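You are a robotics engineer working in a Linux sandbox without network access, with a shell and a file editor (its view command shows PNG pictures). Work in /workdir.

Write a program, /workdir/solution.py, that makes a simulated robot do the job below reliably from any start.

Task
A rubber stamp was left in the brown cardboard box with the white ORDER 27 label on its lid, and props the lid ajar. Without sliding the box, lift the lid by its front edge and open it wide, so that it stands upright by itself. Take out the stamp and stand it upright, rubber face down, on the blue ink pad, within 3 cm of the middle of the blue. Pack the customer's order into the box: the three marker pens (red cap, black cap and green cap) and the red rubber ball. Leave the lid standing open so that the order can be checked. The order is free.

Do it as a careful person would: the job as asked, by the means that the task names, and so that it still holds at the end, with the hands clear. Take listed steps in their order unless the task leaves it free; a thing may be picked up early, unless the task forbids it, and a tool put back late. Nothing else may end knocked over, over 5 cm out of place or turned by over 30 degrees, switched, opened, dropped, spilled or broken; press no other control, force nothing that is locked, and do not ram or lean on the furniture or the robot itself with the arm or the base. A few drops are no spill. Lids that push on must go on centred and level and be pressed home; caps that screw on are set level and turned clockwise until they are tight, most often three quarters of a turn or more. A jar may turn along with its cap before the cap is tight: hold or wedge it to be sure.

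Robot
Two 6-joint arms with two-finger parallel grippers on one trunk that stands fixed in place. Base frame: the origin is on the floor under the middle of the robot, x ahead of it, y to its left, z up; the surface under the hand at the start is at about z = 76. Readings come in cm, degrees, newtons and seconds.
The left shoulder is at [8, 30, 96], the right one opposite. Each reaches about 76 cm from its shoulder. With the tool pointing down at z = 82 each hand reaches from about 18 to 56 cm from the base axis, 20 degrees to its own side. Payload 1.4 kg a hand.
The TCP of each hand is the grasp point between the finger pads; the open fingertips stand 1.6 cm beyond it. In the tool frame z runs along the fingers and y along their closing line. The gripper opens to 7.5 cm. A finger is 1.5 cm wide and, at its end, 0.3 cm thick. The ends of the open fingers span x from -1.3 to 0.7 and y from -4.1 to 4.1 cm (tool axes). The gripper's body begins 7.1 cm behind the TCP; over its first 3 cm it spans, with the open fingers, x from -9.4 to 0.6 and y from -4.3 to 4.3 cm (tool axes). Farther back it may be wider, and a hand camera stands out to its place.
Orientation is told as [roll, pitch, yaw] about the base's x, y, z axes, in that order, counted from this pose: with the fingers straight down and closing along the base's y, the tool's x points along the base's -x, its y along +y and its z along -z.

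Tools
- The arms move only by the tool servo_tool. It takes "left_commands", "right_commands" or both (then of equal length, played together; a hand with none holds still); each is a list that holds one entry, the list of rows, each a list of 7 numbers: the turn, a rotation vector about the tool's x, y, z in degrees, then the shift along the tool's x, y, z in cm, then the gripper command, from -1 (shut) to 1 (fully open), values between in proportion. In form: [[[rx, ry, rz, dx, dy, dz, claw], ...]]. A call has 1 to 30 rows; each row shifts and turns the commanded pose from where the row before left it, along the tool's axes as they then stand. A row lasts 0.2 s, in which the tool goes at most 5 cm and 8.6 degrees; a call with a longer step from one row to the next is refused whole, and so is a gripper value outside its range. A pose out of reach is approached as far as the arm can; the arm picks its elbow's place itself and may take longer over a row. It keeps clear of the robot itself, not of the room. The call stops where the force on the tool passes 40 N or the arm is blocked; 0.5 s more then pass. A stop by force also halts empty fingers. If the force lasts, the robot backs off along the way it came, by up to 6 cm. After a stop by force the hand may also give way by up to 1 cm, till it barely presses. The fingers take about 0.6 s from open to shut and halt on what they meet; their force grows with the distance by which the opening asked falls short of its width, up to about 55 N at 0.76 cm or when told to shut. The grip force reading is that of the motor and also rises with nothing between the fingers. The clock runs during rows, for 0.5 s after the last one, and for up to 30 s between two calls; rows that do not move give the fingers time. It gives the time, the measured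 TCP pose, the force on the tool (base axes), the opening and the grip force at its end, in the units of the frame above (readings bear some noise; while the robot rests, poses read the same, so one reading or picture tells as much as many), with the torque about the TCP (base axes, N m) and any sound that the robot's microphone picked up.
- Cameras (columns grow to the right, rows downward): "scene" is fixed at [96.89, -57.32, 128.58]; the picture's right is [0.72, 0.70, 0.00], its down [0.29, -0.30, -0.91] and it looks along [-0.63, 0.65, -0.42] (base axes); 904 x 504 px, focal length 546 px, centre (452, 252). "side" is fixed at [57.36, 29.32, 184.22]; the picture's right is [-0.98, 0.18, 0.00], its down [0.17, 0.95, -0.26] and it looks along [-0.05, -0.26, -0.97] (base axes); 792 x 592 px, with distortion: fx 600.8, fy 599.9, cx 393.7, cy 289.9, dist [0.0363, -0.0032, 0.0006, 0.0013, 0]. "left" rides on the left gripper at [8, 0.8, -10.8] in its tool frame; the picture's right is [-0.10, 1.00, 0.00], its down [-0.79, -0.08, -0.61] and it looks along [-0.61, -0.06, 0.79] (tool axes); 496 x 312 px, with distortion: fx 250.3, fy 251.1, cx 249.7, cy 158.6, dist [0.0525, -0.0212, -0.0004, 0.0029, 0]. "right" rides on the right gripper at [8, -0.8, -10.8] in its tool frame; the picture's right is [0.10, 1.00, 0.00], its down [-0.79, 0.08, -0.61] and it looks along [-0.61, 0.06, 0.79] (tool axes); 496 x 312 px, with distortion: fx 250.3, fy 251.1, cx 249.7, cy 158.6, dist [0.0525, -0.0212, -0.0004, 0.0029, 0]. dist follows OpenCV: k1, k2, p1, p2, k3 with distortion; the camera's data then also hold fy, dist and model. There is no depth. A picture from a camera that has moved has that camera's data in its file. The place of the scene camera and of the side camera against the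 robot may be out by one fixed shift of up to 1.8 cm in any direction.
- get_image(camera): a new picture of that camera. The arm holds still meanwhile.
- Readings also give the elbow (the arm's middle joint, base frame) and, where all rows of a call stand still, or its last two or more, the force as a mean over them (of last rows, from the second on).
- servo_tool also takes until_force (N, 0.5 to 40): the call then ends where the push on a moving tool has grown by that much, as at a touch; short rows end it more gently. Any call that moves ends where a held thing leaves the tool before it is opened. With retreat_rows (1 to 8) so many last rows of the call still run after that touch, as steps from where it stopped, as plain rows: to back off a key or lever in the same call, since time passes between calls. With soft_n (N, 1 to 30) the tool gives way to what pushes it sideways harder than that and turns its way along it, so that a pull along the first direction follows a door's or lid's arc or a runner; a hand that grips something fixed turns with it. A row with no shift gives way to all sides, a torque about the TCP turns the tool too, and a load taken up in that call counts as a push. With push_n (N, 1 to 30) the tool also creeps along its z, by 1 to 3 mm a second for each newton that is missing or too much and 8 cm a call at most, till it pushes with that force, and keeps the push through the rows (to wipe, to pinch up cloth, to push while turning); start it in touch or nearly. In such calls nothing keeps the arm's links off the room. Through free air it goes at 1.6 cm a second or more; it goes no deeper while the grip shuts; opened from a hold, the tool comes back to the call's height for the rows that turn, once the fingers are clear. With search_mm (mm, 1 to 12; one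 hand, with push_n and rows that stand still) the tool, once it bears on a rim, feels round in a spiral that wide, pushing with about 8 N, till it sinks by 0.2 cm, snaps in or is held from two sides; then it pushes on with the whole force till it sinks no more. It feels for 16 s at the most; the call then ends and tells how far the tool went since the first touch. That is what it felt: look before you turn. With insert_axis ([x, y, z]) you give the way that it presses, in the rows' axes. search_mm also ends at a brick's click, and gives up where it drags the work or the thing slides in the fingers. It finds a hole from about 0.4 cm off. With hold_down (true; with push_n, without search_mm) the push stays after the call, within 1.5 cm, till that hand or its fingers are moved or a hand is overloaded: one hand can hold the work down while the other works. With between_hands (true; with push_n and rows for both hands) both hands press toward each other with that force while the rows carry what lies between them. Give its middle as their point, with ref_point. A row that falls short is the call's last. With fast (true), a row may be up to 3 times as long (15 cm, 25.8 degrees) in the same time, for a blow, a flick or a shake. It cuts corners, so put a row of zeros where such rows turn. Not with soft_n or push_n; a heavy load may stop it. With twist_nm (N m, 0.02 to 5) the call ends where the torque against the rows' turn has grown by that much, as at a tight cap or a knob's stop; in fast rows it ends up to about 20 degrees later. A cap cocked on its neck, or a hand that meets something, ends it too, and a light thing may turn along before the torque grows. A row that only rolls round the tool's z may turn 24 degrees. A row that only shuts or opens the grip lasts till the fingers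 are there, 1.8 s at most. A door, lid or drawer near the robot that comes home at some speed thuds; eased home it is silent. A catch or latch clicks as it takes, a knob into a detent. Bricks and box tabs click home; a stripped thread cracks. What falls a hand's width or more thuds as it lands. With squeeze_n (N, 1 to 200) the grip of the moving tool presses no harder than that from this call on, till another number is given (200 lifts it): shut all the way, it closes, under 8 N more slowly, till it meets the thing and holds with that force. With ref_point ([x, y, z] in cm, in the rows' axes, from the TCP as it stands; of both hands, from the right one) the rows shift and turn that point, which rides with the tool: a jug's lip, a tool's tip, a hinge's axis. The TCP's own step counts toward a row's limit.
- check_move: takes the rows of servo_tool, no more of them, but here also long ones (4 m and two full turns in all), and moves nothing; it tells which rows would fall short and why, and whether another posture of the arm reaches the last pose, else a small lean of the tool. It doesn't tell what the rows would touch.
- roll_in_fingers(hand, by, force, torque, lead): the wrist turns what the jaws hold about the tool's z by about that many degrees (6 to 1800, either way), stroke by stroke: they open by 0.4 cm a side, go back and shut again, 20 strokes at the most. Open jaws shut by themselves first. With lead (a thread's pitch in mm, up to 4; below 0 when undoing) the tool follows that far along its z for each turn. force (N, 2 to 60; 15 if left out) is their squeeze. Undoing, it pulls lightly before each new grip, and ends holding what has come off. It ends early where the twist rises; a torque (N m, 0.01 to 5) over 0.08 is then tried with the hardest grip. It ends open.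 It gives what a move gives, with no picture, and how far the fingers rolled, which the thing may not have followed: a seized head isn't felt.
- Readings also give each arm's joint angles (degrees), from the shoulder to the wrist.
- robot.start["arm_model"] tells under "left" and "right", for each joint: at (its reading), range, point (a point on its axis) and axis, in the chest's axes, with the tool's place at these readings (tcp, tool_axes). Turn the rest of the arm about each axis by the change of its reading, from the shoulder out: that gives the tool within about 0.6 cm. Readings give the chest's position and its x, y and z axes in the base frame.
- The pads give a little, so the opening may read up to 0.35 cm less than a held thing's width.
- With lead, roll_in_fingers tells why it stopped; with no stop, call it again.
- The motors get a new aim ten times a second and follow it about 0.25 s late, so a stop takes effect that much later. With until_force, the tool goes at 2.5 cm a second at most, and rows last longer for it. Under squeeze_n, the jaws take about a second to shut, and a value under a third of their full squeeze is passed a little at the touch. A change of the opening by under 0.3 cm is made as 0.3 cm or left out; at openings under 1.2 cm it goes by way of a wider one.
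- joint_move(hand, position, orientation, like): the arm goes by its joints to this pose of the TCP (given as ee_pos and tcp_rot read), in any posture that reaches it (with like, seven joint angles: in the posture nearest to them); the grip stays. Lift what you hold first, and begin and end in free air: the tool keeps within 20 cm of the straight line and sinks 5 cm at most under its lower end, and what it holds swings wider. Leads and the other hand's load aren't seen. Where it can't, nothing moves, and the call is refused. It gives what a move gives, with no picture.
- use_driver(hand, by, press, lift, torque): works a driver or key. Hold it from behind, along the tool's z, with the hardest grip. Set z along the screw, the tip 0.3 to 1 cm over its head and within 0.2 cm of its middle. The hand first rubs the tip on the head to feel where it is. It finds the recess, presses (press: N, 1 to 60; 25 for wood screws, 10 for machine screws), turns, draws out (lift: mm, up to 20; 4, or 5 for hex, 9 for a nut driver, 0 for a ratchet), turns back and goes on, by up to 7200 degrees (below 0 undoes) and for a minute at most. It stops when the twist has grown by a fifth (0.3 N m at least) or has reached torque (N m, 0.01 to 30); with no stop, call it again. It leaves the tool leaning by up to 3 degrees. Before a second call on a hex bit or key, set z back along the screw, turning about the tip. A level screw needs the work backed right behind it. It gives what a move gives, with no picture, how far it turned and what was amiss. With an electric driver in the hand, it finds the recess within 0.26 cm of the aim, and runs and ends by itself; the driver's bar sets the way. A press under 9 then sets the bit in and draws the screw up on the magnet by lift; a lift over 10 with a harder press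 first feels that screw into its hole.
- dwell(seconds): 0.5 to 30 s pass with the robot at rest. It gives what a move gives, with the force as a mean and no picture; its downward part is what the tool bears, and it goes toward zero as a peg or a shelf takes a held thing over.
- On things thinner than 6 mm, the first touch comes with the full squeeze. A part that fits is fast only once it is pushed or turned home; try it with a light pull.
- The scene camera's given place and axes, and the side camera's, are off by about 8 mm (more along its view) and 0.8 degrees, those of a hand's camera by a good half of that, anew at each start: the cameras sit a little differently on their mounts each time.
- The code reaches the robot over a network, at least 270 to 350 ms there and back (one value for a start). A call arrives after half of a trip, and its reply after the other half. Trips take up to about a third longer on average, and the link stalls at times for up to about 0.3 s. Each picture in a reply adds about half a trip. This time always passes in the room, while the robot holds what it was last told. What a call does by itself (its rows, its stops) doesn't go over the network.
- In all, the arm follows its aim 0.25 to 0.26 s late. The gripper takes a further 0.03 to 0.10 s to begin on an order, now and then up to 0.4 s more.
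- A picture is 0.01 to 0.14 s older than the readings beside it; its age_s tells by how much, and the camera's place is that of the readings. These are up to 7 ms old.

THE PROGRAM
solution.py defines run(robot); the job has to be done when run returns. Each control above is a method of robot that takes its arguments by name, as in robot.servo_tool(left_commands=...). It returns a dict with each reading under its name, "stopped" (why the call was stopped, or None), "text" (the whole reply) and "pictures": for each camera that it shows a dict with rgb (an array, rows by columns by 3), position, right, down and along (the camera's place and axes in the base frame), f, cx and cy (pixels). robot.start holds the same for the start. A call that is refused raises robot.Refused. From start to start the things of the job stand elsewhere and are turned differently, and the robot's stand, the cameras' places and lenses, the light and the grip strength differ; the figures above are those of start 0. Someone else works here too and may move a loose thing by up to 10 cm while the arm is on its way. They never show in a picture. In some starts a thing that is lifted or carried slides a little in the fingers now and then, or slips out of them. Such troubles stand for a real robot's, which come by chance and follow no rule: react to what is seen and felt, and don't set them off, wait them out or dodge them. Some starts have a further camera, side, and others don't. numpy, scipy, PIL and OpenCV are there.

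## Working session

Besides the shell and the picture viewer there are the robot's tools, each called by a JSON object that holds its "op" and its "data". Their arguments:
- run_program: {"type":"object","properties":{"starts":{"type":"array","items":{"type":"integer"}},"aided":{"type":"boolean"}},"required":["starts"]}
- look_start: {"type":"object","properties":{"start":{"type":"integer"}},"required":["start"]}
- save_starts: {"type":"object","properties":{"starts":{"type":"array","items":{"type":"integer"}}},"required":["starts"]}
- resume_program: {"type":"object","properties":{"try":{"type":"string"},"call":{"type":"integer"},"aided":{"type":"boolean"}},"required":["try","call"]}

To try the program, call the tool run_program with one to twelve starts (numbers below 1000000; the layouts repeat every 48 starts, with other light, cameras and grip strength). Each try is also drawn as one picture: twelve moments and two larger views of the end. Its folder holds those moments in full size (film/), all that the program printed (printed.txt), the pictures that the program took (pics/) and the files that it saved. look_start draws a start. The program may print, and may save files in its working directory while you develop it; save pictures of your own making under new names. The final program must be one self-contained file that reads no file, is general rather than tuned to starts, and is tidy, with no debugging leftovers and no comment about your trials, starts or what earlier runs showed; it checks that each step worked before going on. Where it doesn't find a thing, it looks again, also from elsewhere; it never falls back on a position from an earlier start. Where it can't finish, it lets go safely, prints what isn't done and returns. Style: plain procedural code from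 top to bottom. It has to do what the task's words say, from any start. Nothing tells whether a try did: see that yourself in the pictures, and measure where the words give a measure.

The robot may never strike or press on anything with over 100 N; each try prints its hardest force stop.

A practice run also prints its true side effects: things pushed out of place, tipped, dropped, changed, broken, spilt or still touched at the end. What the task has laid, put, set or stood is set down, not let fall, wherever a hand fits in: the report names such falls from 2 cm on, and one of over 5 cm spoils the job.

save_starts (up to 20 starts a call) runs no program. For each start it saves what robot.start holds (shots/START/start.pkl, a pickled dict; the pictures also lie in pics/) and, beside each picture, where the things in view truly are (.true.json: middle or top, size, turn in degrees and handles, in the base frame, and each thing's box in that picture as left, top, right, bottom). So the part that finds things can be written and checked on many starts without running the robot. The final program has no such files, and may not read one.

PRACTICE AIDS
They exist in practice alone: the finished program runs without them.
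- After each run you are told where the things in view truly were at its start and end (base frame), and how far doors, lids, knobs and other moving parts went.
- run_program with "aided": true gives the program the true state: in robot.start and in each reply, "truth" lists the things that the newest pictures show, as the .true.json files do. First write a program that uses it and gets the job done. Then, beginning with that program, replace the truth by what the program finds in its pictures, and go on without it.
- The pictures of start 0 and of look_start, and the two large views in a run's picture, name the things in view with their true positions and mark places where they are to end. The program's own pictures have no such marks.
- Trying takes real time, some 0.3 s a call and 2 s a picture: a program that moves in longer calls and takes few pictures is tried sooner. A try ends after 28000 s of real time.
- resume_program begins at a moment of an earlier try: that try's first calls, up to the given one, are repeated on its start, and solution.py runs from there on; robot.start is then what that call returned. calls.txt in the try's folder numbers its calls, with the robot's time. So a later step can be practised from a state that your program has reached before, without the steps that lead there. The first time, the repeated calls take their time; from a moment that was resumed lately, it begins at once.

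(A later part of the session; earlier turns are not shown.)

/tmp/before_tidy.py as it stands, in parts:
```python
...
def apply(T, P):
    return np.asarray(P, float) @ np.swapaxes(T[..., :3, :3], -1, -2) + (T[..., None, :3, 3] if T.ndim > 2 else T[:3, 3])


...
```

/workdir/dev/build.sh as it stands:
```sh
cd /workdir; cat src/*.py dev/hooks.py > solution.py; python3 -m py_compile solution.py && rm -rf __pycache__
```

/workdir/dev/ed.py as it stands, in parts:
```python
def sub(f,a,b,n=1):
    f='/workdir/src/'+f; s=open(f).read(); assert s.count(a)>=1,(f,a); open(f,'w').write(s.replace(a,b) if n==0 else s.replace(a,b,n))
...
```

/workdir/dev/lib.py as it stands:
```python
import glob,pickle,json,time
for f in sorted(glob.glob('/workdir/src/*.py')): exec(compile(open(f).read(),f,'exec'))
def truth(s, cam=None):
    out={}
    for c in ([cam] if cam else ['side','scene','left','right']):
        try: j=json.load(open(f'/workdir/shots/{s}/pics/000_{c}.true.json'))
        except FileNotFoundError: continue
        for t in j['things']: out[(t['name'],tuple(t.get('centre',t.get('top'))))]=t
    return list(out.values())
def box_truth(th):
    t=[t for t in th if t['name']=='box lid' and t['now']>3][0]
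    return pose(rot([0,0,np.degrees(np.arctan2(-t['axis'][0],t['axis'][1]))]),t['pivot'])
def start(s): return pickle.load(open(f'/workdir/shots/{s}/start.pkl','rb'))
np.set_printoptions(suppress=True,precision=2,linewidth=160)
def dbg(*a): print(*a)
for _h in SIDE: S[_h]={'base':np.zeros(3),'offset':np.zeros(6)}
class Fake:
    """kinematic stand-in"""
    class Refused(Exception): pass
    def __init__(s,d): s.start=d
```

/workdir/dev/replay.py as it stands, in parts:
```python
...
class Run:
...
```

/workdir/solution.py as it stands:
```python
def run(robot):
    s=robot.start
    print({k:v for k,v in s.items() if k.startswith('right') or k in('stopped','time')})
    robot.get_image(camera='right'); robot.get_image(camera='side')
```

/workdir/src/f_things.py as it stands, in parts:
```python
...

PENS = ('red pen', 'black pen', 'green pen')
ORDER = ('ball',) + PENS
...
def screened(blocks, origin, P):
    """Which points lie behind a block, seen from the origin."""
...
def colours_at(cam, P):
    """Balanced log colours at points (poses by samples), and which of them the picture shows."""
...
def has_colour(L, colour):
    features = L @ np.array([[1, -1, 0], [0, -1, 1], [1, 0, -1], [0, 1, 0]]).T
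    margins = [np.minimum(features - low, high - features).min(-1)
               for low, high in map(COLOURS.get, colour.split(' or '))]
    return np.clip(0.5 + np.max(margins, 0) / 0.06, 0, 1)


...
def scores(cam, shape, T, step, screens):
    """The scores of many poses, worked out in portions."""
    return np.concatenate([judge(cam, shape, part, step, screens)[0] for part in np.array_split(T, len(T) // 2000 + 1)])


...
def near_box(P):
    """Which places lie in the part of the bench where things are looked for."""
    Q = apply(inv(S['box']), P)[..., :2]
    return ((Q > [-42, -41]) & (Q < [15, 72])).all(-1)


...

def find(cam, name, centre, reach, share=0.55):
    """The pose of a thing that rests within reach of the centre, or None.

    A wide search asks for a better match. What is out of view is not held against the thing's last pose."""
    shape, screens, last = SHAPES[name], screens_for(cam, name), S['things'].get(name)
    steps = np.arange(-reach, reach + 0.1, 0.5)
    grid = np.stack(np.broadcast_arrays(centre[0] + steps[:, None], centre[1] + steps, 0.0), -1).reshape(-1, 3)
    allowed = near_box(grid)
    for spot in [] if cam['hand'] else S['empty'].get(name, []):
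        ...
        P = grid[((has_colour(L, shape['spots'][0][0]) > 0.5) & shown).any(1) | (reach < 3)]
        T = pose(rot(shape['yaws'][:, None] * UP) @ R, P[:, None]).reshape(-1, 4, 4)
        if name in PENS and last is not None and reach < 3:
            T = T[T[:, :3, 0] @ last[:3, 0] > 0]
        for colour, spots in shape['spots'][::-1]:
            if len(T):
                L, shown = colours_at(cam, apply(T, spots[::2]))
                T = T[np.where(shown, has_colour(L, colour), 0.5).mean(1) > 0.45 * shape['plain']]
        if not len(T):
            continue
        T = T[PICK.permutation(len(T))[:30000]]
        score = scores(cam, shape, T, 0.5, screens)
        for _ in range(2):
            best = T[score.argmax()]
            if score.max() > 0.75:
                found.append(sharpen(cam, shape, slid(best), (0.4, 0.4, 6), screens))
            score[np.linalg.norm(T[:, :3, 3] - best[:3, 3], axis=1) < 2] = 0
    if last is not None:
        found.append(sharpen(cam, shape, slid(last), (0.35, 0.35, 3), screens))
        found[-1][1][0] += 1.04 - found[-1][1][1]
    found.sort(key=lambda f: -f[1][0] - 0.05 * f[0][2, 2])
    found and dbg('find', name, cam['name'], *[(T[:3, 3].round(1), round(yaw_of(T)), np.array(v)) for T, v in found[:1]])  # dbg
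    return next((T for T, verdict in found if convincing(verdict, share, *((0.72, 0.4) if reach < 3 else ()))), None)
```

View /workdir/dev/m.png

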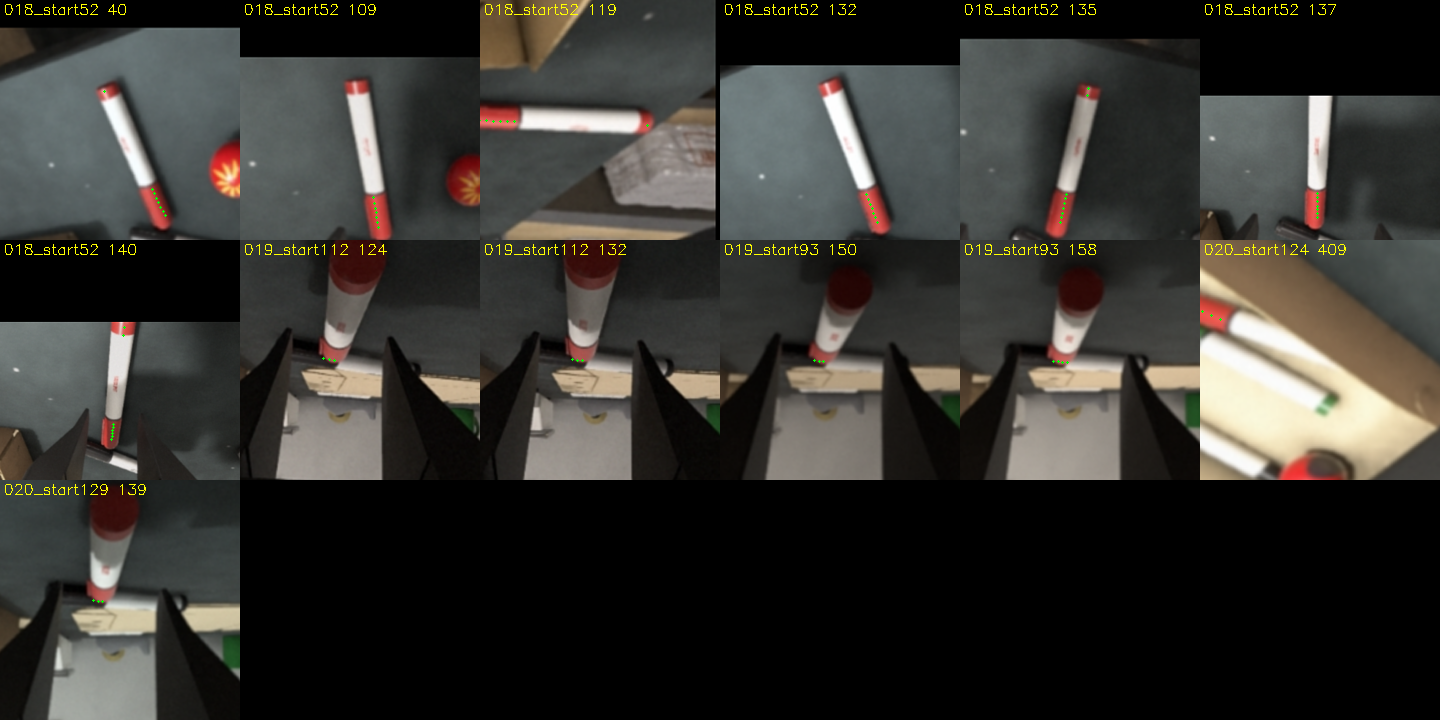

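```bash
cd /workdir; cat > /tmp/e.py <<'E'
exec(open('/workdir/dev/ed.py').read())
sub('f_things.py','''def find(cam, name, centre, reach, share=0.55):''','''def on_other_pen(cam, T, screens):
    """Which poses of the black pen lie along a red or green one, whose barrel against the dark bench looks alike."""
    P = apply(T, [(t, 0, 0.3) for t in np.arange(-9.5, 6.6, 0.5)])
    L, shown = colours_at(cam, P)
    shown &= ~screened(screens, cam['T'][:3, 3], P)
    taken = ((has_colour(L, 'red or green') > 0.5) & shown).sum(1) > 4
    for name in {'red pen', 'green pen'} & set(S['things']):
        barrel = apply(inv(S['things'][name]) @ T, [(-4, 0, 0), (0, 0, 0)])
        taken |= (np.abs(barrel[..., :2]) < [7, 0.9]).all((1, 2))
    return taken


def find(cam, name, centre, reach, share=0.55):''')
sub('f_things.py','''        if not len(T):
            continue
        T = T[PICK.permutation(len(T))[:30000]]
        score = scores(cam, shape, T, 0.5, screens)
        for _ in range(2):
            best = T[score.argmax()]
''','''        if not len(T):
            continue
        T = T[PICK.permutation(len(T))[:60000]]
        score = scores(cam, shape, T, 0.5, screens)
        if name == 'black pen':
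            likely = np.argsort(-score)[:3000]
            T, score = T[likely], score[likely] * ~on_other_pen(cam, T[likely], screens)
        for _ in range(2 if reach < 20 else 4):
            best = T[score.argmax()]
''')
sub('f_things.py','''    found.sort(key=lambda f: -f[1][0] - 0.05 * f[0][2, 2])
''','''    found = [f for f in found if name != 'black pen' or not on_other_pen(cam, f[0][None], screens)[0]]
    found.sort(key=lambda f: -f[1][0] - 0.05 * f[0][2, 2])
''')
sub('f_things.py',"PENS = ('red pen', 'black pen', 'green pen')","PENS = ('red pen', 'green pen', 'black pen')")
E
python /tmp/e.py; grep -n 'PENS\|ORDER' src/h_plan.py src/z_run.py; cat src/h_plan.py | sed -n 1,183p
```

```text
src/h_plan.py:6:GRIPS.update({name: ((-0.1, 0, 1.05), (4.4, 3.2), (1.2, 2.3), 30) for name in PENS})
src/h_plan.py:56:    shift = PICK.choice([0, 0, -1.5, 1.5, -3], count) * (name in PENS)
src/h_plan.py:58:    if name in PENS or toppled(name, T):
src/h_plan.py:59:        axis = T[:3, 0] if name in PENS else T[:3, 2]
src/h_plan.py:91:    lanes = np.array(PEN_LANES if name in PENS else BALL_LANES)
src/h_plan.py:95:    cost = np.minimum(3 * astray + (turn / 7) ** 2, 12) if name in PENS else np.minimum(6 * astray, 20)
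src/h_plan.py:97:    spin = 180 * PICK.integers(2, size=count) if name in PENS else PICK.uniform(0, 360, count)
src/h_plan.py:116:    pitch = PICK.uniform(-dip, dip, count) * (PICK.random(count) < 0.5) * (name in PENS)
src/h_plan.py:118:    if name in PENS:
src/z_run.py:37:            survey(('pad',) + ORDER)
src/z_run.py:92:    for name in ORDER:
src/z_run.py:100:    jobs.update({'pack the ' + name: done(name) for name in ORDER})
src/z_run.py:106:    failures = dict.fromkeys(('stamp',) + ORDER, 0)
# ---------------------------------------------------------------- planning where to grasp and where to set down

# The point of the tool frame that goes to the thing's middle, the openings to choose from, the widths of a good grip
# and the squeeze.
GRIPS = {'ball': ((-0.1, 0, 0.5), (7.0, 6.0), (3.6, 4.9), 22), 'stamp': ((-0.1, 0, 0.3), (6.0,), (1.0, 3.4), 40)}
GRIPS.update({name: ((-0.1, 0, 1.05), (4.4, 3.2), (1.2, 2.3), 30) for name in PENS})
FINGERTIPS, LET_GO = ((0.7, 0, 1.65), (-0.6, 0, 1.65)), 1.4
PEN_LANES, BALL_LANES = (2.3, -1.2, -4.7), (6.6, 7.0)


def above_ground(T, opening, ground, gap=0.25):
    """Raise tool poses just as far as the fingertips need."""
    tips = [(x, y, z) for x, z in ((0.7, 1.65), (-0.6, 1.65), (-3.4, -1.7))
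            for y in (-opening / 2 - 0.3, opening / 2 + 0.3)]
    rise = np.maximum(ground + gap - apply(T, tips)[..., 2].min(-1), 0)
    return shifted(T, rise[..., None] * UP), rise


def lift_height(P):
    return np.where(in_tray(P), TRAY_WALL + 2.0, 4.5)


def backed(T, distance):
    return shifted(T, -distance * T[..., :3, 2])


def stand_off(T):
    """From where the hand camera has a last good look at a thing and its neighbours."""
    return shifted(backed(T, 7), 2 * UP)


def posture_cost(hand, T, ends):
    """Cost of tool poses by their lean and by how near they and the ends of their ways are to the joint limits."""
    room = np.min([slack(hand, stop) for stop in [T] + ends], 0)
    lean = np.degrees(np.arccos(np.clip(-T[:, 2, 2], -1, 1))) / 30 + np.abs(T[:, 2, 1]) * 8
    return np.where(room > 2, np.maximum(14 - room, 0) / 5 + lean + np.abs(joints(hand, T)[:, 5]) / 150, np.inf)


def crowding_cost(gap, least=0.35, wanted=1.8):
    return np.where(gap > least, 3 * np.maximum(wanted - gap, 0) ** 1.5, np.inf)


def arm_gap(hand, T, ends, opening, blocks):
    stops = [T] + [shifted(T, (end - T)[:, :3, 3] * part) for end in ends for part in (0.3, 0.65, 1)]
    return np.min([clearance(hand, stop, opening, blocks, landing=True) for stop in stops], 0)


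def toppled(name, T):
    return name == 'stamp' and T[2, 2] < 0.7


def grasp_options(hand, name, T, count=5000):
    """Tool poses that grasp a thing at T, their openings and their costs."""
    point, openings, _, _ = GRIPS[name]
    heading, middle = PICK.uniform(0, 360, count), np.tile(T[:3, 3], (count, 1))
    shift = PICK.choice([0, 0, -1.5, 1.5, -3], count) * (name in PENS)
    skew = PICK.normal(0, 18, count).clip(-35, 35) * toppled(name, T)
    if name in PENS or toppled(name, T):
        axis = T[:3, 0] if name in PENS else T[:3, 2]
        heading = np.degrees(np.arctan2(axis[1], axis[0])) + 180 * PICK.integers(2, size=count) + skew
        middle += shift[:, None] * axis
    lean = PICK.normal(0, 9, (count, 1)).clip(-22, 22) * rot(heading[:, None] * UP)[:, :, 0]
    R = rot(lean) @ tool_axes(heading, PICK.uniform(-42, 68, count), 0)
    options, blocks = [], scene_blocks(name) + robot_blocks(hand, True)
    for rank, opening in enumerate(openings):
        G, rise = above_ground(pose(R, middle - R @ point), opening, support(T[:3, 3]))
        ends = [stand_off(G), shifted(G, lift_height(T[:3, 3]) * UP)]
        cost = posture_cost(hand, G, ends) + np.where(rise < 0.55, 3 * rise, np.inf)
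        cost = cost + np.abs(shift) / 2 + np.abs(skew) / 8 + rank
        ok = np.flatnonzero(np.isfinite(cost))[:500]
        if len(ok):
            cost = cost[ok] + crowding_cost(arm_gap(hand, G[ok], [end[ok] for end in ends], opening, blocks))
            options += [option for option in zip(G[ok], itertools.repeat(opening), cost) if np.isfinite(option[2])]
    return options


def relay_spots(count):
    """Places on the open bench between the things that are known to stand on it, and their costs."""
    corners = apply(S['box'], [[x, y, 0] for x in (TRAY_FRONT, 0) for y in (-TRAY_HALF, TRAY_HALF)])
    hull = cv2.convexHull(np.vstack([corners] + S['bench'])[:, :2].astype(np.float32))
    P = np.c_[PICK.uniform(25, 60, count), PICK.uniform(-16, 16, count), np.zeros(count)]
    inside = np.array([cv2.pointPolygonTest(hull, tuple(p[:2]), True) for p in P])
    far = np.max([np.linalg.norm((P - arm_root(hand))[:, :2], axis=1) for hand in SIDE], 0)
    return P, np.where((inside > 0) & ~in_tray(P, -3), np.maximum(far - 44, 0) / 4 + np.maximum(4 - inside, 0), np.inf)


def tray_spots(name, count):
    """Places and turns in the tray, and their costs: the ball keeps to its side, the pens to three lanes beside it."""
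    B, stray = S['box'], PICK.random(count) < 0.3
    side = np.sign(apply(inv(B), S['things'].get('ball', np.eye(4))[:3, 3])[1] + 1e-6)
    lanes = np.array(PEN_LANES if name in PENS else BALL_LANES)
    y = np.where(stray, PICK.uniform(-8.5, 8.5, count), PICK.choice(lanes, count) + PICK.normal(0, 0.2, count))
    turn = PICK.normal(0, np.where(stray, 35, 6))
    astray = np.abs(y[:, None] - lanes).min(1)
    cost = np.minimum(3 * astray + (turn / 7) ** 2, 12) if name in PENS else np.minimum(6 * astray, 20)
    P = apply(B, np.c_[PICK.uniform(TRAY_FRONT + 2, -4, count), side * y, np.zeros(count)])
    spin = 180 * PICK.integers(2, size=count) if name in PENS else PICK.uniform(0, 360, count)
    return P, yaw_of(B) + turn + spin, cost


def targets_for(name, goal, T, count, dip):
    """Poses in which a thing may be set down in the tray, on the pad or on the bench, and their costs.

    A pen may go down with one end first, by up to dip degrees. A toppled stamp may be laid down again,
    best with its knob towards the robot, from where it can be stood up."""
    if goal == 'tray':
        P, yaw, cost = tray_spots(name, count)
    elif goal == 'pad':
        turn = PICK.normal(0, 30, count)
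        P, cost = np.tile(S['things']['pad'][:3, 3], (count, 1)), (np.abs(turn) / 25) ** 2
        yaw = yaw_of(S['things']['pad']) + turn + 180 * PICK.integers(2, size=count)
    else:
        (P, cost), yaw = relay_spots(count), PICK.uniform(0, 360, count)
    turns, heights = (np.array(part) for part in zip(*SHAPES[name]['rests']))
    rest = PICK.integers(len(heights), size=count) * (goal == 'bench' and toppled(name, T))
    pitch = PICK.uniform(-dip, dip, count) * (PICK.random(count) < 0.5) * (name in PENS)
    R = rot(yaw[:, None] * UP) @ turns[rest]
    if name in PENS:
        roll = PICK.normal(np.degrees(np.arctan2(T[2, 1], T[2, 2])), 14, count)
        R = R @ rot(pitch[:, None] * [0, 1, 0]) @ rot(roll[:, None] * [1, 0, 0])
    elif name == 'ball':
        R = R @ rot(PICK.normal(0, 22, (count, 3))) @ T[:3, :3]
    else:
        R = R @ rot(180 * PICK.integers(2, size=(count, 1)) * UP)
        cost = cost + (rest > 0) * (12 + 10 * R[:, 0, 2])
    P[:, 2] = support(P) + heights[rest] + 5.85 * np.abs(np.sin(np.radians(pitch)))
    targets, balls = pose(R, P), SHAPES[name]['balls']
    gap = gap_to(scene_blocks(name, goal), apply(targets, balls[:, :3]), balls[:, 3])
    front = gap_to(tray_blocks()[:1], apply(targets, balls[:, :3]), balls[:, 3])
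    crowding = {'tray': crowding_cost(gap, 0.7, 1.5) + crowding_cost(front, 1.2, 2.8) / 2,
                'bench': crowding_cost(gap, 1.5, 4) / 3, 'pad': 0}
    cost = cost + np.abs(pitch) / 2 + crowding[goal]
    return targets[np.isfinite(cost)], cost[np.isfinite(cost)]


def placings(hand, name, goal, T, grips, costs, opening):
    """Ways to set down a thing, now at T, with one of the grips, cheapest first: cost, grip, tool pose, target."""
    targets, target_costs = targets_for(name, goal, T, *((20000, 10) if S[hand]['holds'] else (2500, 0)))
    if not len(targets) or not len(grips):
        return []
    pairs = PICK.permutation(len(grips) * len(targets))[:40000]
    i, j = pairs % len(grips), pairs // len(grips)
    tool, rise = above_ground(targets[j] @ grips[i], opening, support(targets[j, :3, 3]), 0.2)
    over = shifted(tool, lift_height(tool[:, :3, 3])[:, None] * UP)
    cost = costs[i] + target_costs[j] + posture_cost(hand, tool, [over]) + np.where(rise < 1.0, 2 * rise, np.inf)
    cost += np.abs(joints(hand, tool) - joints(hand, T @ grips)[i]).max(1) / 60
    ranked = np.argsort(cost)[:np.isfinite(cost).sum()]
    ok = np.r_[ranked[:600], ranked[600::len(ranked) // 1000 + 1]]
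    if not len(ok):
        return []
    blocks = scene_blocks(name) + robot_blocks(hand, True)
    cost = cost[ok] + crowding_cost(arm_gap(hand, tool[ok], [over[ok]], opening, blocks), 0.5)
    return [(cost[k], i[ok[k]], tool[ok[k]], targets[j[ok[k]]]) for k in np.argsort(cost)[:40] if np.isfinite(cost[k])]


def carries(hand, name, goal, T):
    """Ways for one hand to bring a thing from T to the goal, cheapest first."""
    options = grasp_options(hand, name, T)
    if not options:
        return []
    grasps, openings, costs = (np.array(part) for part in zip(*options))
    found = placings(hand, name, goal, T, inv(T) @ grasps, costs, sum(GRIPS[name][2]) / 2 + LET_GO + 0.2)
    return [{'cost': cost, 'hand': hand, 'goal': goal, 'grasp': grasps[i], 'opening': openings[i], 'target': target}
            for cost, i, _, target in found]


def plan_move(name):
    """The cheapest way to bring a thing to its goal, if need be by setting it down for the other hand first."""
    T, goal = S['things'][name], 'pad' if name == 'stamp' else 'tray'
    for brush in (0.5, 1.1):
        S['brush'] = brush
        plans = [plan for hand in SIDE for plan in carries(hand, name, goal, T)[:1]]
        if min([plan['cost'] for plan in plans], default=np.inf) > 10:
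            for first in [plan for hand in SIDE for plan in carries(hand, name, 'bench', T)[:40:8]]:
                for second in [plan for hand in SIDE for plan in carries(hand, name, goal, first['target'])[:1]]:
                    plans.append(dict(first, cost=first['cost'] + second['cost'] + (7 if name == 'ball' else 3)))
        if plans:
            break
    else:
        raise Trouble('no way to bring the %s to the %s' % (name, goal))
    return min(plans, key=lambda plan: plan['cost'])
```

```bash
cd /workdir; sed -i "s/PENS = ('red pen', 'green pen', 'black pen')/PENS = ('red pen', 'black pen', 'green pen')/" src/f_things.py; cat > dev/t33.py <<'E'
# wide search for the black pen in the first survey pictures of logged runs
exec(open('/workdir/dev/replay.py').read())
import sys,glob
def dbg(*a): S['v']=a[3:]
runs=[d.split('/')[-2] for d in sorted(glob.glob('/workdir/runs/*/states.pkl'))]
runs=[r for r in runs if r>='018' and not r.startswith('022')][int(sys.argv[1])::2]
for run in runs:
    R=Run(run); hook=[int(l.split()[0][1:]) for l in open(R.dir+'/out.txt') if '] hook' in l][0]
    ns=[n for n in sorted(R.states) if n<=hook and R.pics[n][1] not in SIDE]
    o=[]
    for cam in ('side','scene'):
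        m=[n for n in ns if R.pics[n][1]==cam]
        if not m: continue
        c=R.cam(m[-1]); S['box']=pickle.loads(R.states[[n for n in sorted(R.states) if n>hook][0]])['box']; S['things']={}; S['empty']={}
        for i in range(2):
            t=time.time(); S['v']=''; T=find(c,'black pen',apply(S['box'],[-15,10,0]),60,.65)
            o.append(cam+':'+('-' if T is None else 'ok' if np.linalg.norm((inv(S['box'])@T)[:2,3]-[-19.7,24])<2.5 else 'WRONG %s %s'%((inv(S['box'])@T)[:2,3].round(0),S['v'][0][2]))+' %.1fs'%(time.time()-t))
    print(run,*o,flush=True)
E
export OMP_NUM_THREADS=1 OPENBLAS_NUM_THREADS=1; python dev/t33.py 0 > /tmp/a.txt 2>&1 & python dev/t33.py 1 > /tmp/b.txt 2>&1; wait; sort /tmp/a.txt /tmp/b.txt
```

```text
Still running in the background as job /tmp/bash_jobs.1000/f39df390a5b9 (pid 8952).
```

```bash
cat /tmp/bash_jobs.1000/f39df390a5b9/stdout | cut -c1-220
```

```text
018_start50 side:ok 7.2s side:ok 7.3s scene:ok 2.1s scene:ok 2.1s
018_start51 side:ok 7.2s side:ok 7.3s scene:ok 7.7s scene:ok 7.8s
018_start52 side:ok 7.9s side:ok 8.3s scene:- 7.8s scene:- 7.4s
018_start64 side:ok 8.1s side:ok 7.7s scene:ok 7.5s scene:ok 7.5s
018_start65 side:ok 2.0s side:ok 1.9s scene:ok 1.5s scene:ok 1.5s
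018_start67 side:ok 2.4s side:ok 2.4s scene:ok 5.8s scene:ok 5.8s
018_start74 side:ok 3.6s side:ok 3.5s scene:ok 2.5s scene:ok 2.4s
018_start76 side:ok 5.2s side:ok 5.4s scene:ok 7.4s scene:ok 7.2s
018_start87 side:ok 7.5s side:ok 7.4s scene:ok 7.7s scene:ok 7.6s
018_start93 side:ok 7.8s side:ok 7.7s scene:ok 7.4s scene:ok 7.6s
019_start100 side:ok 7.5s side:- 7.5s scene:ok 7.5s scene:ok 7.3s
019_start112 side:ok 7.7s side:ok 7.7s scene:ok 7.5s scene:ok 7.5s
019_start113 side:ok 7.9s side:ok 7.6s scene:ok 7.6s scene:ok 7.9s
019_start115 side:ok 5.5s side:ok 5.6s scene:- 4.1s scene:ok 5.4s
019_start117 side:ok 7.9s side:ok 8.2s scene:- 8.8s scene:- 8.7s
019_start118 side:ok 8.6s side:ok 8.2s scene:ok 7.3s scene:ok 7.2s
019_start51 side:ok 8.1s side:ok 7.8s scene:ok 8.1s scene:ok 8.0s
019_start74 side:ok 3.7s side:ok 3.6s scene:ok 2.7s scene:ok 2.6s
019_start87 side:ok 8.6s side:ok 9.3s scene:ok 8.5s scene:ok 8.1s
019_start93 side:ok 9.5s side:ok 9.3s scene:ok 8.1s scene:ok 8.0s
020_start113 side:ok 8.3s side:ok 8.0s scene:ok 7.9s scene:ok 8.0s
020_start120 side:ok 2.3s side:ok 2.3s scene:ok 7.9s scene:ok 8.0s
020_start121 side:ok 8.9s side:ok 9.2s scene:ok 11.0s scene:ok 9.7s
020_start124 side:ok 8.6s side:ok 9.3s scene:ok 8.7s scene:ok 11.0s
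020_start125 side:ok 10.2s side:ok 9.1s scene:ok 3.2s scene:ok 3.2s
020_start127 side:ok 2.6s side:ok 2.9s scene:- 2.8s scene:- 2.6s
020_start128 side:ok 9.5s side:ok 9.8s scene:ok 10.6s scene:ok 10.1s
020_start129 side:ok 3.4s side:ok 3.8s scene:ok 8.8s scene:ok 8.4s
020_start130 side:ok 3.7s side:ok 4.1s scene:ok 9.4s scene:ok 9.1s
020_start131 side:ok 3.1s side:ok 3.0s scene:WRONG [-42.  65.] [1.55 1.   0.85 1.  ] 5.7s scene:WRONG [-42.  65.] [1.55 1.   0.85 1.  ] 5.8s
021_start132 side:ok 4.3s side:ok 4.6s scene:ok 8.6s scene:ok 8.0s
021_start133 side:ok 9.6s side:ok 9.2s scene:ok 9.8s scene:ok 9.9s
021_start134 side:ok 8.3s side:ok 8.1s scene:- 7.9s scene:- 8.3s
021_start136 side:ok 6.5s side:ok 5.9s scene:ok 10.3s scene:ok 8.7s
021_start137 side:ok 8.0s side:ok 8.1s scene:ok 4.9s scene:ok 4.9s
021_start138 side:ok 8.2s side:ok 8.2s scene:WRONG [-43.  26.] [1.5  1.   0.84 0.87] 3.4s scene:WRONG [-43.  26.] [1.5  1.   0.84 0.87] 3.4s
021_start139 side:ok 3.9s side:ok 3.9s scene:ok 3.9s scene:ok 3.9s
021_start140 side:ok 4.1s side:ok 4.3s scene:ok 8.4s scene:ok 8.2s
021_start142 side:ok 5.9s side:ok 5.9s scene:ok 8.0s scene:ok 8.0s
021_start143 side:ok 8.4s side:ok 8.4s scene:ok 8.2s scene:ok 8.2s
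021_start172 side:ok 8.3s side:ok 8.7s scene:ok 8.6s scene:ok 8.6s
021_start220 side:ok 5.7s side:ok 5.6s scene:ok 8.0s scene:ok 8.0s
024_start151 side:ok 8.8s side:ok 9.0s scene:WRONG [-42.  64.] [1.54 1.   0.84 1.  ] 8.6s scene:WRONG [-42.  64.] [1.54 1.   0.84 1.  ] 8.3s
024_start152 side:ok 3.4s side:ok 3.6s scene:ok 8.8s scene:ok 8.7s
```

```bash
cd /workdir; sed -i 's/(Q > \[-42, -41\])/(Q > [-40.5, -41])/' src/f_things.py; grep -n '40.5' src/f_things.py; sh dev/build.sh; cat dev/sum.sh
```

```text
215:    return ((Q > [-40.5, -41]) & (Q < [15, 72])).all(-1)
# sum.sh run... : short log
for r in "$@"; do for d in /workdir/runs/$r*; do echo "== $d"; grep -v ' find \| view \| tray \(left\|right\) 0\| miss 0\.[012]\| closed \| close \| down \| grip .*\[0\. 0\. 0\.\]' $d/out.txt | sed 's/  */ /g; s/[()]//g' | cut -c1-${W:-130} | head -${N:-70}; done; done
```

{"op": "run_program", "data": {"starts": [198,200,206,210,212,213,215,216,218,223,199,196], "aided": true}}

```text
start 198: the program ran to its end; ended at 777 s after 271 calls; force stops 0; side effects: none; picture: runs/029_start198/film.png
truly, at the start (base frame, cm): box lid middle [65.3, -10.0, 82.3], turned to 7.7 degrees (shut 0.0, open 98.0); ink pad top [50.4, 29.5, 77.4], turned -30.0 degrees; marker pen middle [47.0, 12.0, 76.9], turned 0.0 degrees; marker pen middle [57.0, 14.0, 76.9], turned -115.0 degrees; marker pen middle [51.0, -30.0, 76.9], turned 0.0 degrees; rubber ball middle [40.3, 17.7, 78.2], turned -17.0 degrees; ink pad middle [52.2, 32.6, 76.8], turned -30.0 degrees; lid right flap middle [67.8, 25.9, 76.1], turned to 0.0 degrees (shut 73.0, open 0.0); lid right flap middle [68.3, 25.4, 76.3], turned to 0.0 degrees (shut 73.0, open 0.0); lid right back tab middle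 [68.1, 40.7, 76.1], turned to 0.0 degrees (shut 88.0, open 0.0); lid right back tab middle [68.4, 40.2, 76.3], turned to 0.0 degrees (shut 88.0, open 0.0); order box middle [64.9, -10.0, 78.9], turned 0.0 degrees; lid right corner tab middle [67.7, 12.3, 76.1], turned to 0.0 degrees (shut 85.0, open 0.0); lid right corner tab middle [68.3, 11.8, 76.3], turned to 0.0 degrees (shut 85.0, open 0.0); box lid middle [51.9, -64.4, 93.6], turned to -0.0 degrees (shut 0.0, open 98.0); box lid middle [52.0, -65.3, 87.2], turned to -0.0 degrees (shut 0.0, open 98.0)
truly, at the end (base frame, cm): box lid middle [82.1, -10.0, 87.8], turned to 94.1 degrees (shut 0.0, open 98.0); rubber stamp middle [50.1, 29.7, 81.3], turned -35.0 degrees; ink pad top [50.4, 29.5, 77.4], turned -30.0 degrees; marker pen middle [63.3, -11.1, 77.1], turned 0.0 degrees; order box tray top [64.9, -10.1, 76.2], turned 0.0 degrees; marker pen middle [62.7, -7.7, 77.1], turned -177.0 degrees; marker pen middle [63.3, -14.8, 77.1], turned 1.0 degrees; rubber ball middle [67.0, -3.5, 78.4], turned -49.0 degrees; ink pad middle [52.2, 32.6, 76.8], turned -30.0 degrees; box lid middle [51.9, -64.4, 93.6], turned to -0.0 degrees (shut 0.0, open 98.0); box lid middle [52.1, -65.3, 100.1], turned to -0.0 degrees (shut 0.0, open 98.0); box lid middle [52.0, -65.3, 87.2], turned to -0.0 degrees (shut 0.0, open 98.0); box lid middle [51.6, -63.4, 112.9], turned to -0.0 degrees (shut 0.0, open 98.0); box lid middle [51.8, -65.8, 106.5], turned to -0.0 degrees (shut 0.0, open 98.0); takeaway box middle [51.5, -65.8, 104.6], turned 177.0 degrees; box lid middle [52.2, -64.6, 80.8], turned to -0.0 degrees (shut 0.0, open 98.0)
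truly, parts that move: box lid turns from 0 (shut) to 98 (open) degrees: 7.7 at the start, 7.7 to 94.4 on the way, 94.1 at the end; lid right flap turns from 73 (shut) to 0 (open) degrees: 0 at the start, 0 to 0 on the way, 0 at the end; lid right flap turns from 73 (shut) to 0 (open) degrees: 0 at the start, 0 to 0 on the way, 0 at the end; lid right back tab turns from 88 (shut) to 0 (open) degrees: 0 at the start, 0 to 0 on the way, 0 at the end; lid right back tab turns from 88 (shut) to 0 (open) degrees: 0 at the start, 0 to 0 on the way, 0 at the end; lid right corner tab turns from 85 (shut) to 0 (open) degrees: 0 at the start, 0 to 0 on the way, 0 at the end; lid right corner tab turns from 85 (shut) to 0 (open) degrees: 0 at the start, 0 to 0 on the way, 0 at the end; box lid turns from 0 (shut) to 98 (open) degrees: -0 at the start, -0 to -0 on the way, -0 at the end
Setback: a move was stopped: stopped in row 6 (right hand): the held thing left the tool; the commanded pose is now the measured one
The lid stands open, the stamp is on the pad and the order is packed.

start 200: the program ran to its end; ended at 620 s after 228 calls; force stops 0; side effects: none; picture: runs/029_start200/film.png
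truly, at the start (base frame, cm): box lid middle [65.3, -5.0, 82.3], turned to 7.7 degrees (shut 0.0, open 98.0); ink pad top [44.9, 48.0, 77.4], turned -154.0 degrees; marker pen middle [47.0, 17.0, 76.9], turned 0.0 degrees; marker pen middle [57.0, 19.0, 76.9], turned -115.0 degrees; marker pen middle [51.0, -25.0, 76.9], turned 0.0 degrees; rubber ball middle [49.8, 31.3, 78.2], turned 162.0 degrees; ink pad middle [46.5, 44.8, 76.8], turned -154.0 degrees; lid right flap middle [67.8, 30.9, 76.1], turned to 0.0 degrees (shut 73.0, open 0.0); lid right flap middle [68.3, 30.4, 76.3], turned to 0.0 degrees (shut 73.0, open 0.0); box lid middle [51.9, -59.4, 93.6], turned to -0.0 degrees (shut 0.0, open 98.0); box lid middle [52.0, -60.3, 87.2], turned to -0.0 degrees (shut 0.0, open 98.0); box lid middle [52.2, -59.6, 80.8], turned to -0.0 degrees (shut 0.0, open 98.0); lid right corner tab middle [67.7, 17.3, 76.1], turned to 0.0 degrees (shut 85.0, open 0.0); lid right corner tab middle [68.3, 16.8, 76.3], turned to 0.0 degrees (shut 85.0, open 0.0); takeaway box middle [51.8, -59.6, 78.9], turned 176.0 degrees; box lid middle [52.1, -60.3, 100.1], turned to -0.0 degrees (shut 0.0, open 98.0)
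truly, at the end (base frame, cm): box lid middle [82.4, -4.9, 87.7], turned to 95.5 degrees (shut 0.0, open 98.0); rubber stamp middle [45.2, 48.6, 81.3], turned 14.0 degrees; ink pad top [44.9, 48.0, 77.4], turned -154.0 degrees; marker pen middle [64.0, -6.4, 77.1], turned 0.0 degrees; order box tray top [65.0, -5.1, 76.2], turned 1.0 degrees; marker pen middle [62.0, -2.6, 77.1], turned -179.0 degrees; marker pen middle [63.0, -10.1, 77.1], turned -2.0 degrees; rubber ball middle [63.5, 1.4, 78.4], turned 98.0 degrees; ink pad middle [46.5, 44.8, 76.8], turned -154.0 degrees; box lid middle [51.9, -59.4, 93.6], turned to -0.0 degrees (shut 0.0, open 98.0); box lid middle [52.1, -60.3, 100.1], turned to -0.0 degrees (shut 0.0, open 98.0); box lid middle [52.0, -60.3, 87.2], turned to -0.0 degrees (shut 0.0, open 98.0); box lid middle [51.8, -60.8, 106.5], turned to -0.0 degrees (shut 0.0, open 98.0); takeaway box middle [51.5, -60.8, 104.6], turned 177.0 degrees; box lid middle [51.6, -58.4, 112.9], turned to -0.0 degrees (shut 0.0, open 98.0); box lid middle [52.2, -59.6, 80.8], turned to -0.0 degrees (shut 0.0, open 98.0)
truly, parts that move: box lid turns from 0 (shut) to 98 (open) degrees: 7.7 at the start, 7.7 to 95.7 on the way, 95.5 at the end; lid right flap turns from 73 (shut) to 0 (open) degrees: 0 at the start, 0 to 0 on the way, 0 at the end; lid right flap turns from 73 (shut) to 0 (open) degrees: 0 at the start, 0 to 0 on the way, 0 at the end; box lid turns from 0 (shut) to 98 (open) degrees: -0 at the start, -0 to -0 on the way, -0 at the end; box lid turns from 0 (shut) to 98 (open) degrees: -0 at the start, -0 to -0 on the way, -0 at the end; box lid turns from 0 (shut) to 98 (open) degrees: -0 at the start, -0 to -0 on the way, -0 at the end; lid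 right corner tab turns from 85 (shut) to 0 (open) degrees: 0 at the start, 0 to 0 on the way, 0 at the end; lid right corner tab turns from 85 (shut) to 0 (open) degrees: 0 at the start, 0 to 0 on the way, 0 at the end
The lid stands open, the stamp is on the pad and the order is packed.

start 206: the program ran to its end; ended at 863 s after 303 calls; force stops 0; side effects: none; picture: runs/029_start206/film.png
truly, at the start (base frame, cm): box lid middle [65.3, -15.0, 82.3], turned to 7.7 degrees (shut 0.0, open 98.0); ink pad top [55.4, 25.5, 77.4], turned -13.0 degrees; marker pen middle [47.0, 7.0, 76.9], turned 0.0 degrees; marker pen middle [57.0, 9.0, 76.9], turned -115.0 degrees; marker pen middle [51.0, -35.0, 76.9], turned 0.0 degrees; rubber ball middle [40.7, 29.3, 78.2], turned 97.0 degrees; ink pad middle [56.2, 29.0, 76.8], turned -13.0 degrees; order box middle [64.9, -15.0, 78.9], turned 0.0 degrees; lid right back tab middle [68.1, 35.7, 76.1], turned to 0.0 degrees (shut 88.0, open 0.0); lid right back tab middle [68.4, 35.2, 76.3], turned to 0.0 degrees (shut 88.0, open 0.0); lid right flap middle [67.8, 20.9, 76.1], turned to 0.0 degrees (shut 73.0, open 0.0); lid right flap middle [68.3, 20.4, 76.3], turned to 0.0 degrees (shut 73.0, open 0.0); tray right flap middle [69.0, 51.0, 76.3], turned to -0.0 degrees (shut 90.0, open 0.0); tray right flap middle [68.8, 51.5, 76.1], turned to 0.0 degrees (shut 90.0, open 0.0); lid right corner tab middle [67.7, 7.3, 76.1], turned to 0.0 degrees (shut 85.0, open 0.0); lid right corner tab middle [68.3, 6.8, 76.3], turned to 0.0 degrees (shut 85.0, open 0.0)
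truly, at the end (base frame, cm): box lid middle [82.5, -15.0, 87.7], turned to 95.5 degrees (shut 0.0, open 98.0); rubber stamp middle [55.6, 25.6, 81.3], turned -22.0 degrees; ink pad top [55.4, 25.5, 77.4], turned -13.0 degrees; marker pen middle [62.7, -16.1, 77.1], turned 2.0 degrees; order box tray top [65.1, -15.0, 76.2], turned 0.0 degrees; marker pen middle [62.2, -19.7, 77.1], turned -176.0 degrees; marker pen middle [63.4, -12.6, 77.1], turned -1.0 degrees; rubber ball middle [65.0, -6.8, 78.4], turned 58.0 degrees; ink pad middle [56.2, 29.0, 76.8], turned -13.0 degrees; order box middle [65.0, -15.0, 78.9], turned 0.0 degrees; box lid middle [51.9, -69.4, 93.6], turned to -0.0 degrees (shut 0.0, open 98.0); box lid middle [52.1, -70.3, 100.1], turned to -0.0 degrees (shut 0.0, open 98.0); takeaway box middle [51.6, -69.4, 91.8], turned 177.0 degrees
truly, parts that move: box lid turns from 0 (shut) to 98 (open) degrees: 7.7 at the start, 7.7 to 96.8 on the way, 95.5 at the end; lid right back tab turns from 88 (shut) to 0 (open) degrees: 0 at the start, 0 to 0 on the way, 0 at the end; lid right back tab turns from 88 (shut) to 0 (open) degrees: 0 at the start, 0 to 0 on the way, 0 at the end; lid right flap turns from 73 (shut) to 0 (open) degrees: 0 at the start, 0 to 0 on the way, 0 at the end; lid right flap turns from 73 (shut) to 0 (open) degrees: 0 at the start, 0 to 0 on the way, 0 at the end; tray right flap turns from 90 (shut) to 0 (open) degrees: -0 at the start, -0 to -0 on the way, -0 at the end; tray right flap turns from 90 (shut) to 0 (open) degrees: 0 at the start, 0 to 0 on the way, 0 at the end; lid right corner tab turns from 85 (shut) to 0 (open) degrees: 0 at the start, 0 to 0 on the way, 0 at the end
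Setback: a pose is out of reach of the right arm
The lid stands open, the stamp is on the pad and the order is packed.

start 210: the program ran to its end; ended at 861 s after 297 calls; force stops 0; side effects: none; picture: runs/029_start210/film.png
truly, at the start (base frame, cm): box lid middle [65.3, -10.0, 82.3], turned to 7.7 degrees (shut 0.0, open 98.0); ink pad top [55.6, 38.9, 77.4], turned 124.0 degrees; marker pen middle [47.0, 12.0, 76.9], turned 0.0 degrees; marker pen middle [57.0, 14.0, 76.9], turned -115.0 degrees; marker pen middle [51.0, -30.0, 76.9], turned 0.0 degrees; rubber ball middle [44.0, 18.0, 78.2], turned 47.0 degrees; ink pad middle [52.6, 36.9, 76.8], turned 124.0 degrees; lid right flap middle [67.8, 25.9, 76.1], turned to 0.0 degrees (shut 73.0, open 0.0); lid right flap middle [68.3, 25.4, 76.3], turned to 0.0 degrees (shut 73.0, open 0.0); lid right back tab middle [68.1, 40.7, 76.1], turned to 0.0 degrees (shut 88.0, open 0.0); lid right back tab middle [68.4, 40.2, 76.3], turned to 0.0 degrees (shut 88.0, open 0.0); order box middle [64.9, -10.0, 78.9], turned 0.0 degrees; lid right corner tab middle [67.7, 12.3, 76.1], turned to 0.0 degrees (shut 85.0, open 0.0); lid right corner tab middle [68.3, 11.8, 76.3], turned to 0.0 degrees (shut 85.0, open 0.0); box lid middle [51.9, -64.4, 93.6], turned to -0.0 degrees (shut 0.0, open 98.0); box lid middle [52.0, -65.3, 87.2], turned to -0.0 degrees (shut 0.0, open 98.0)
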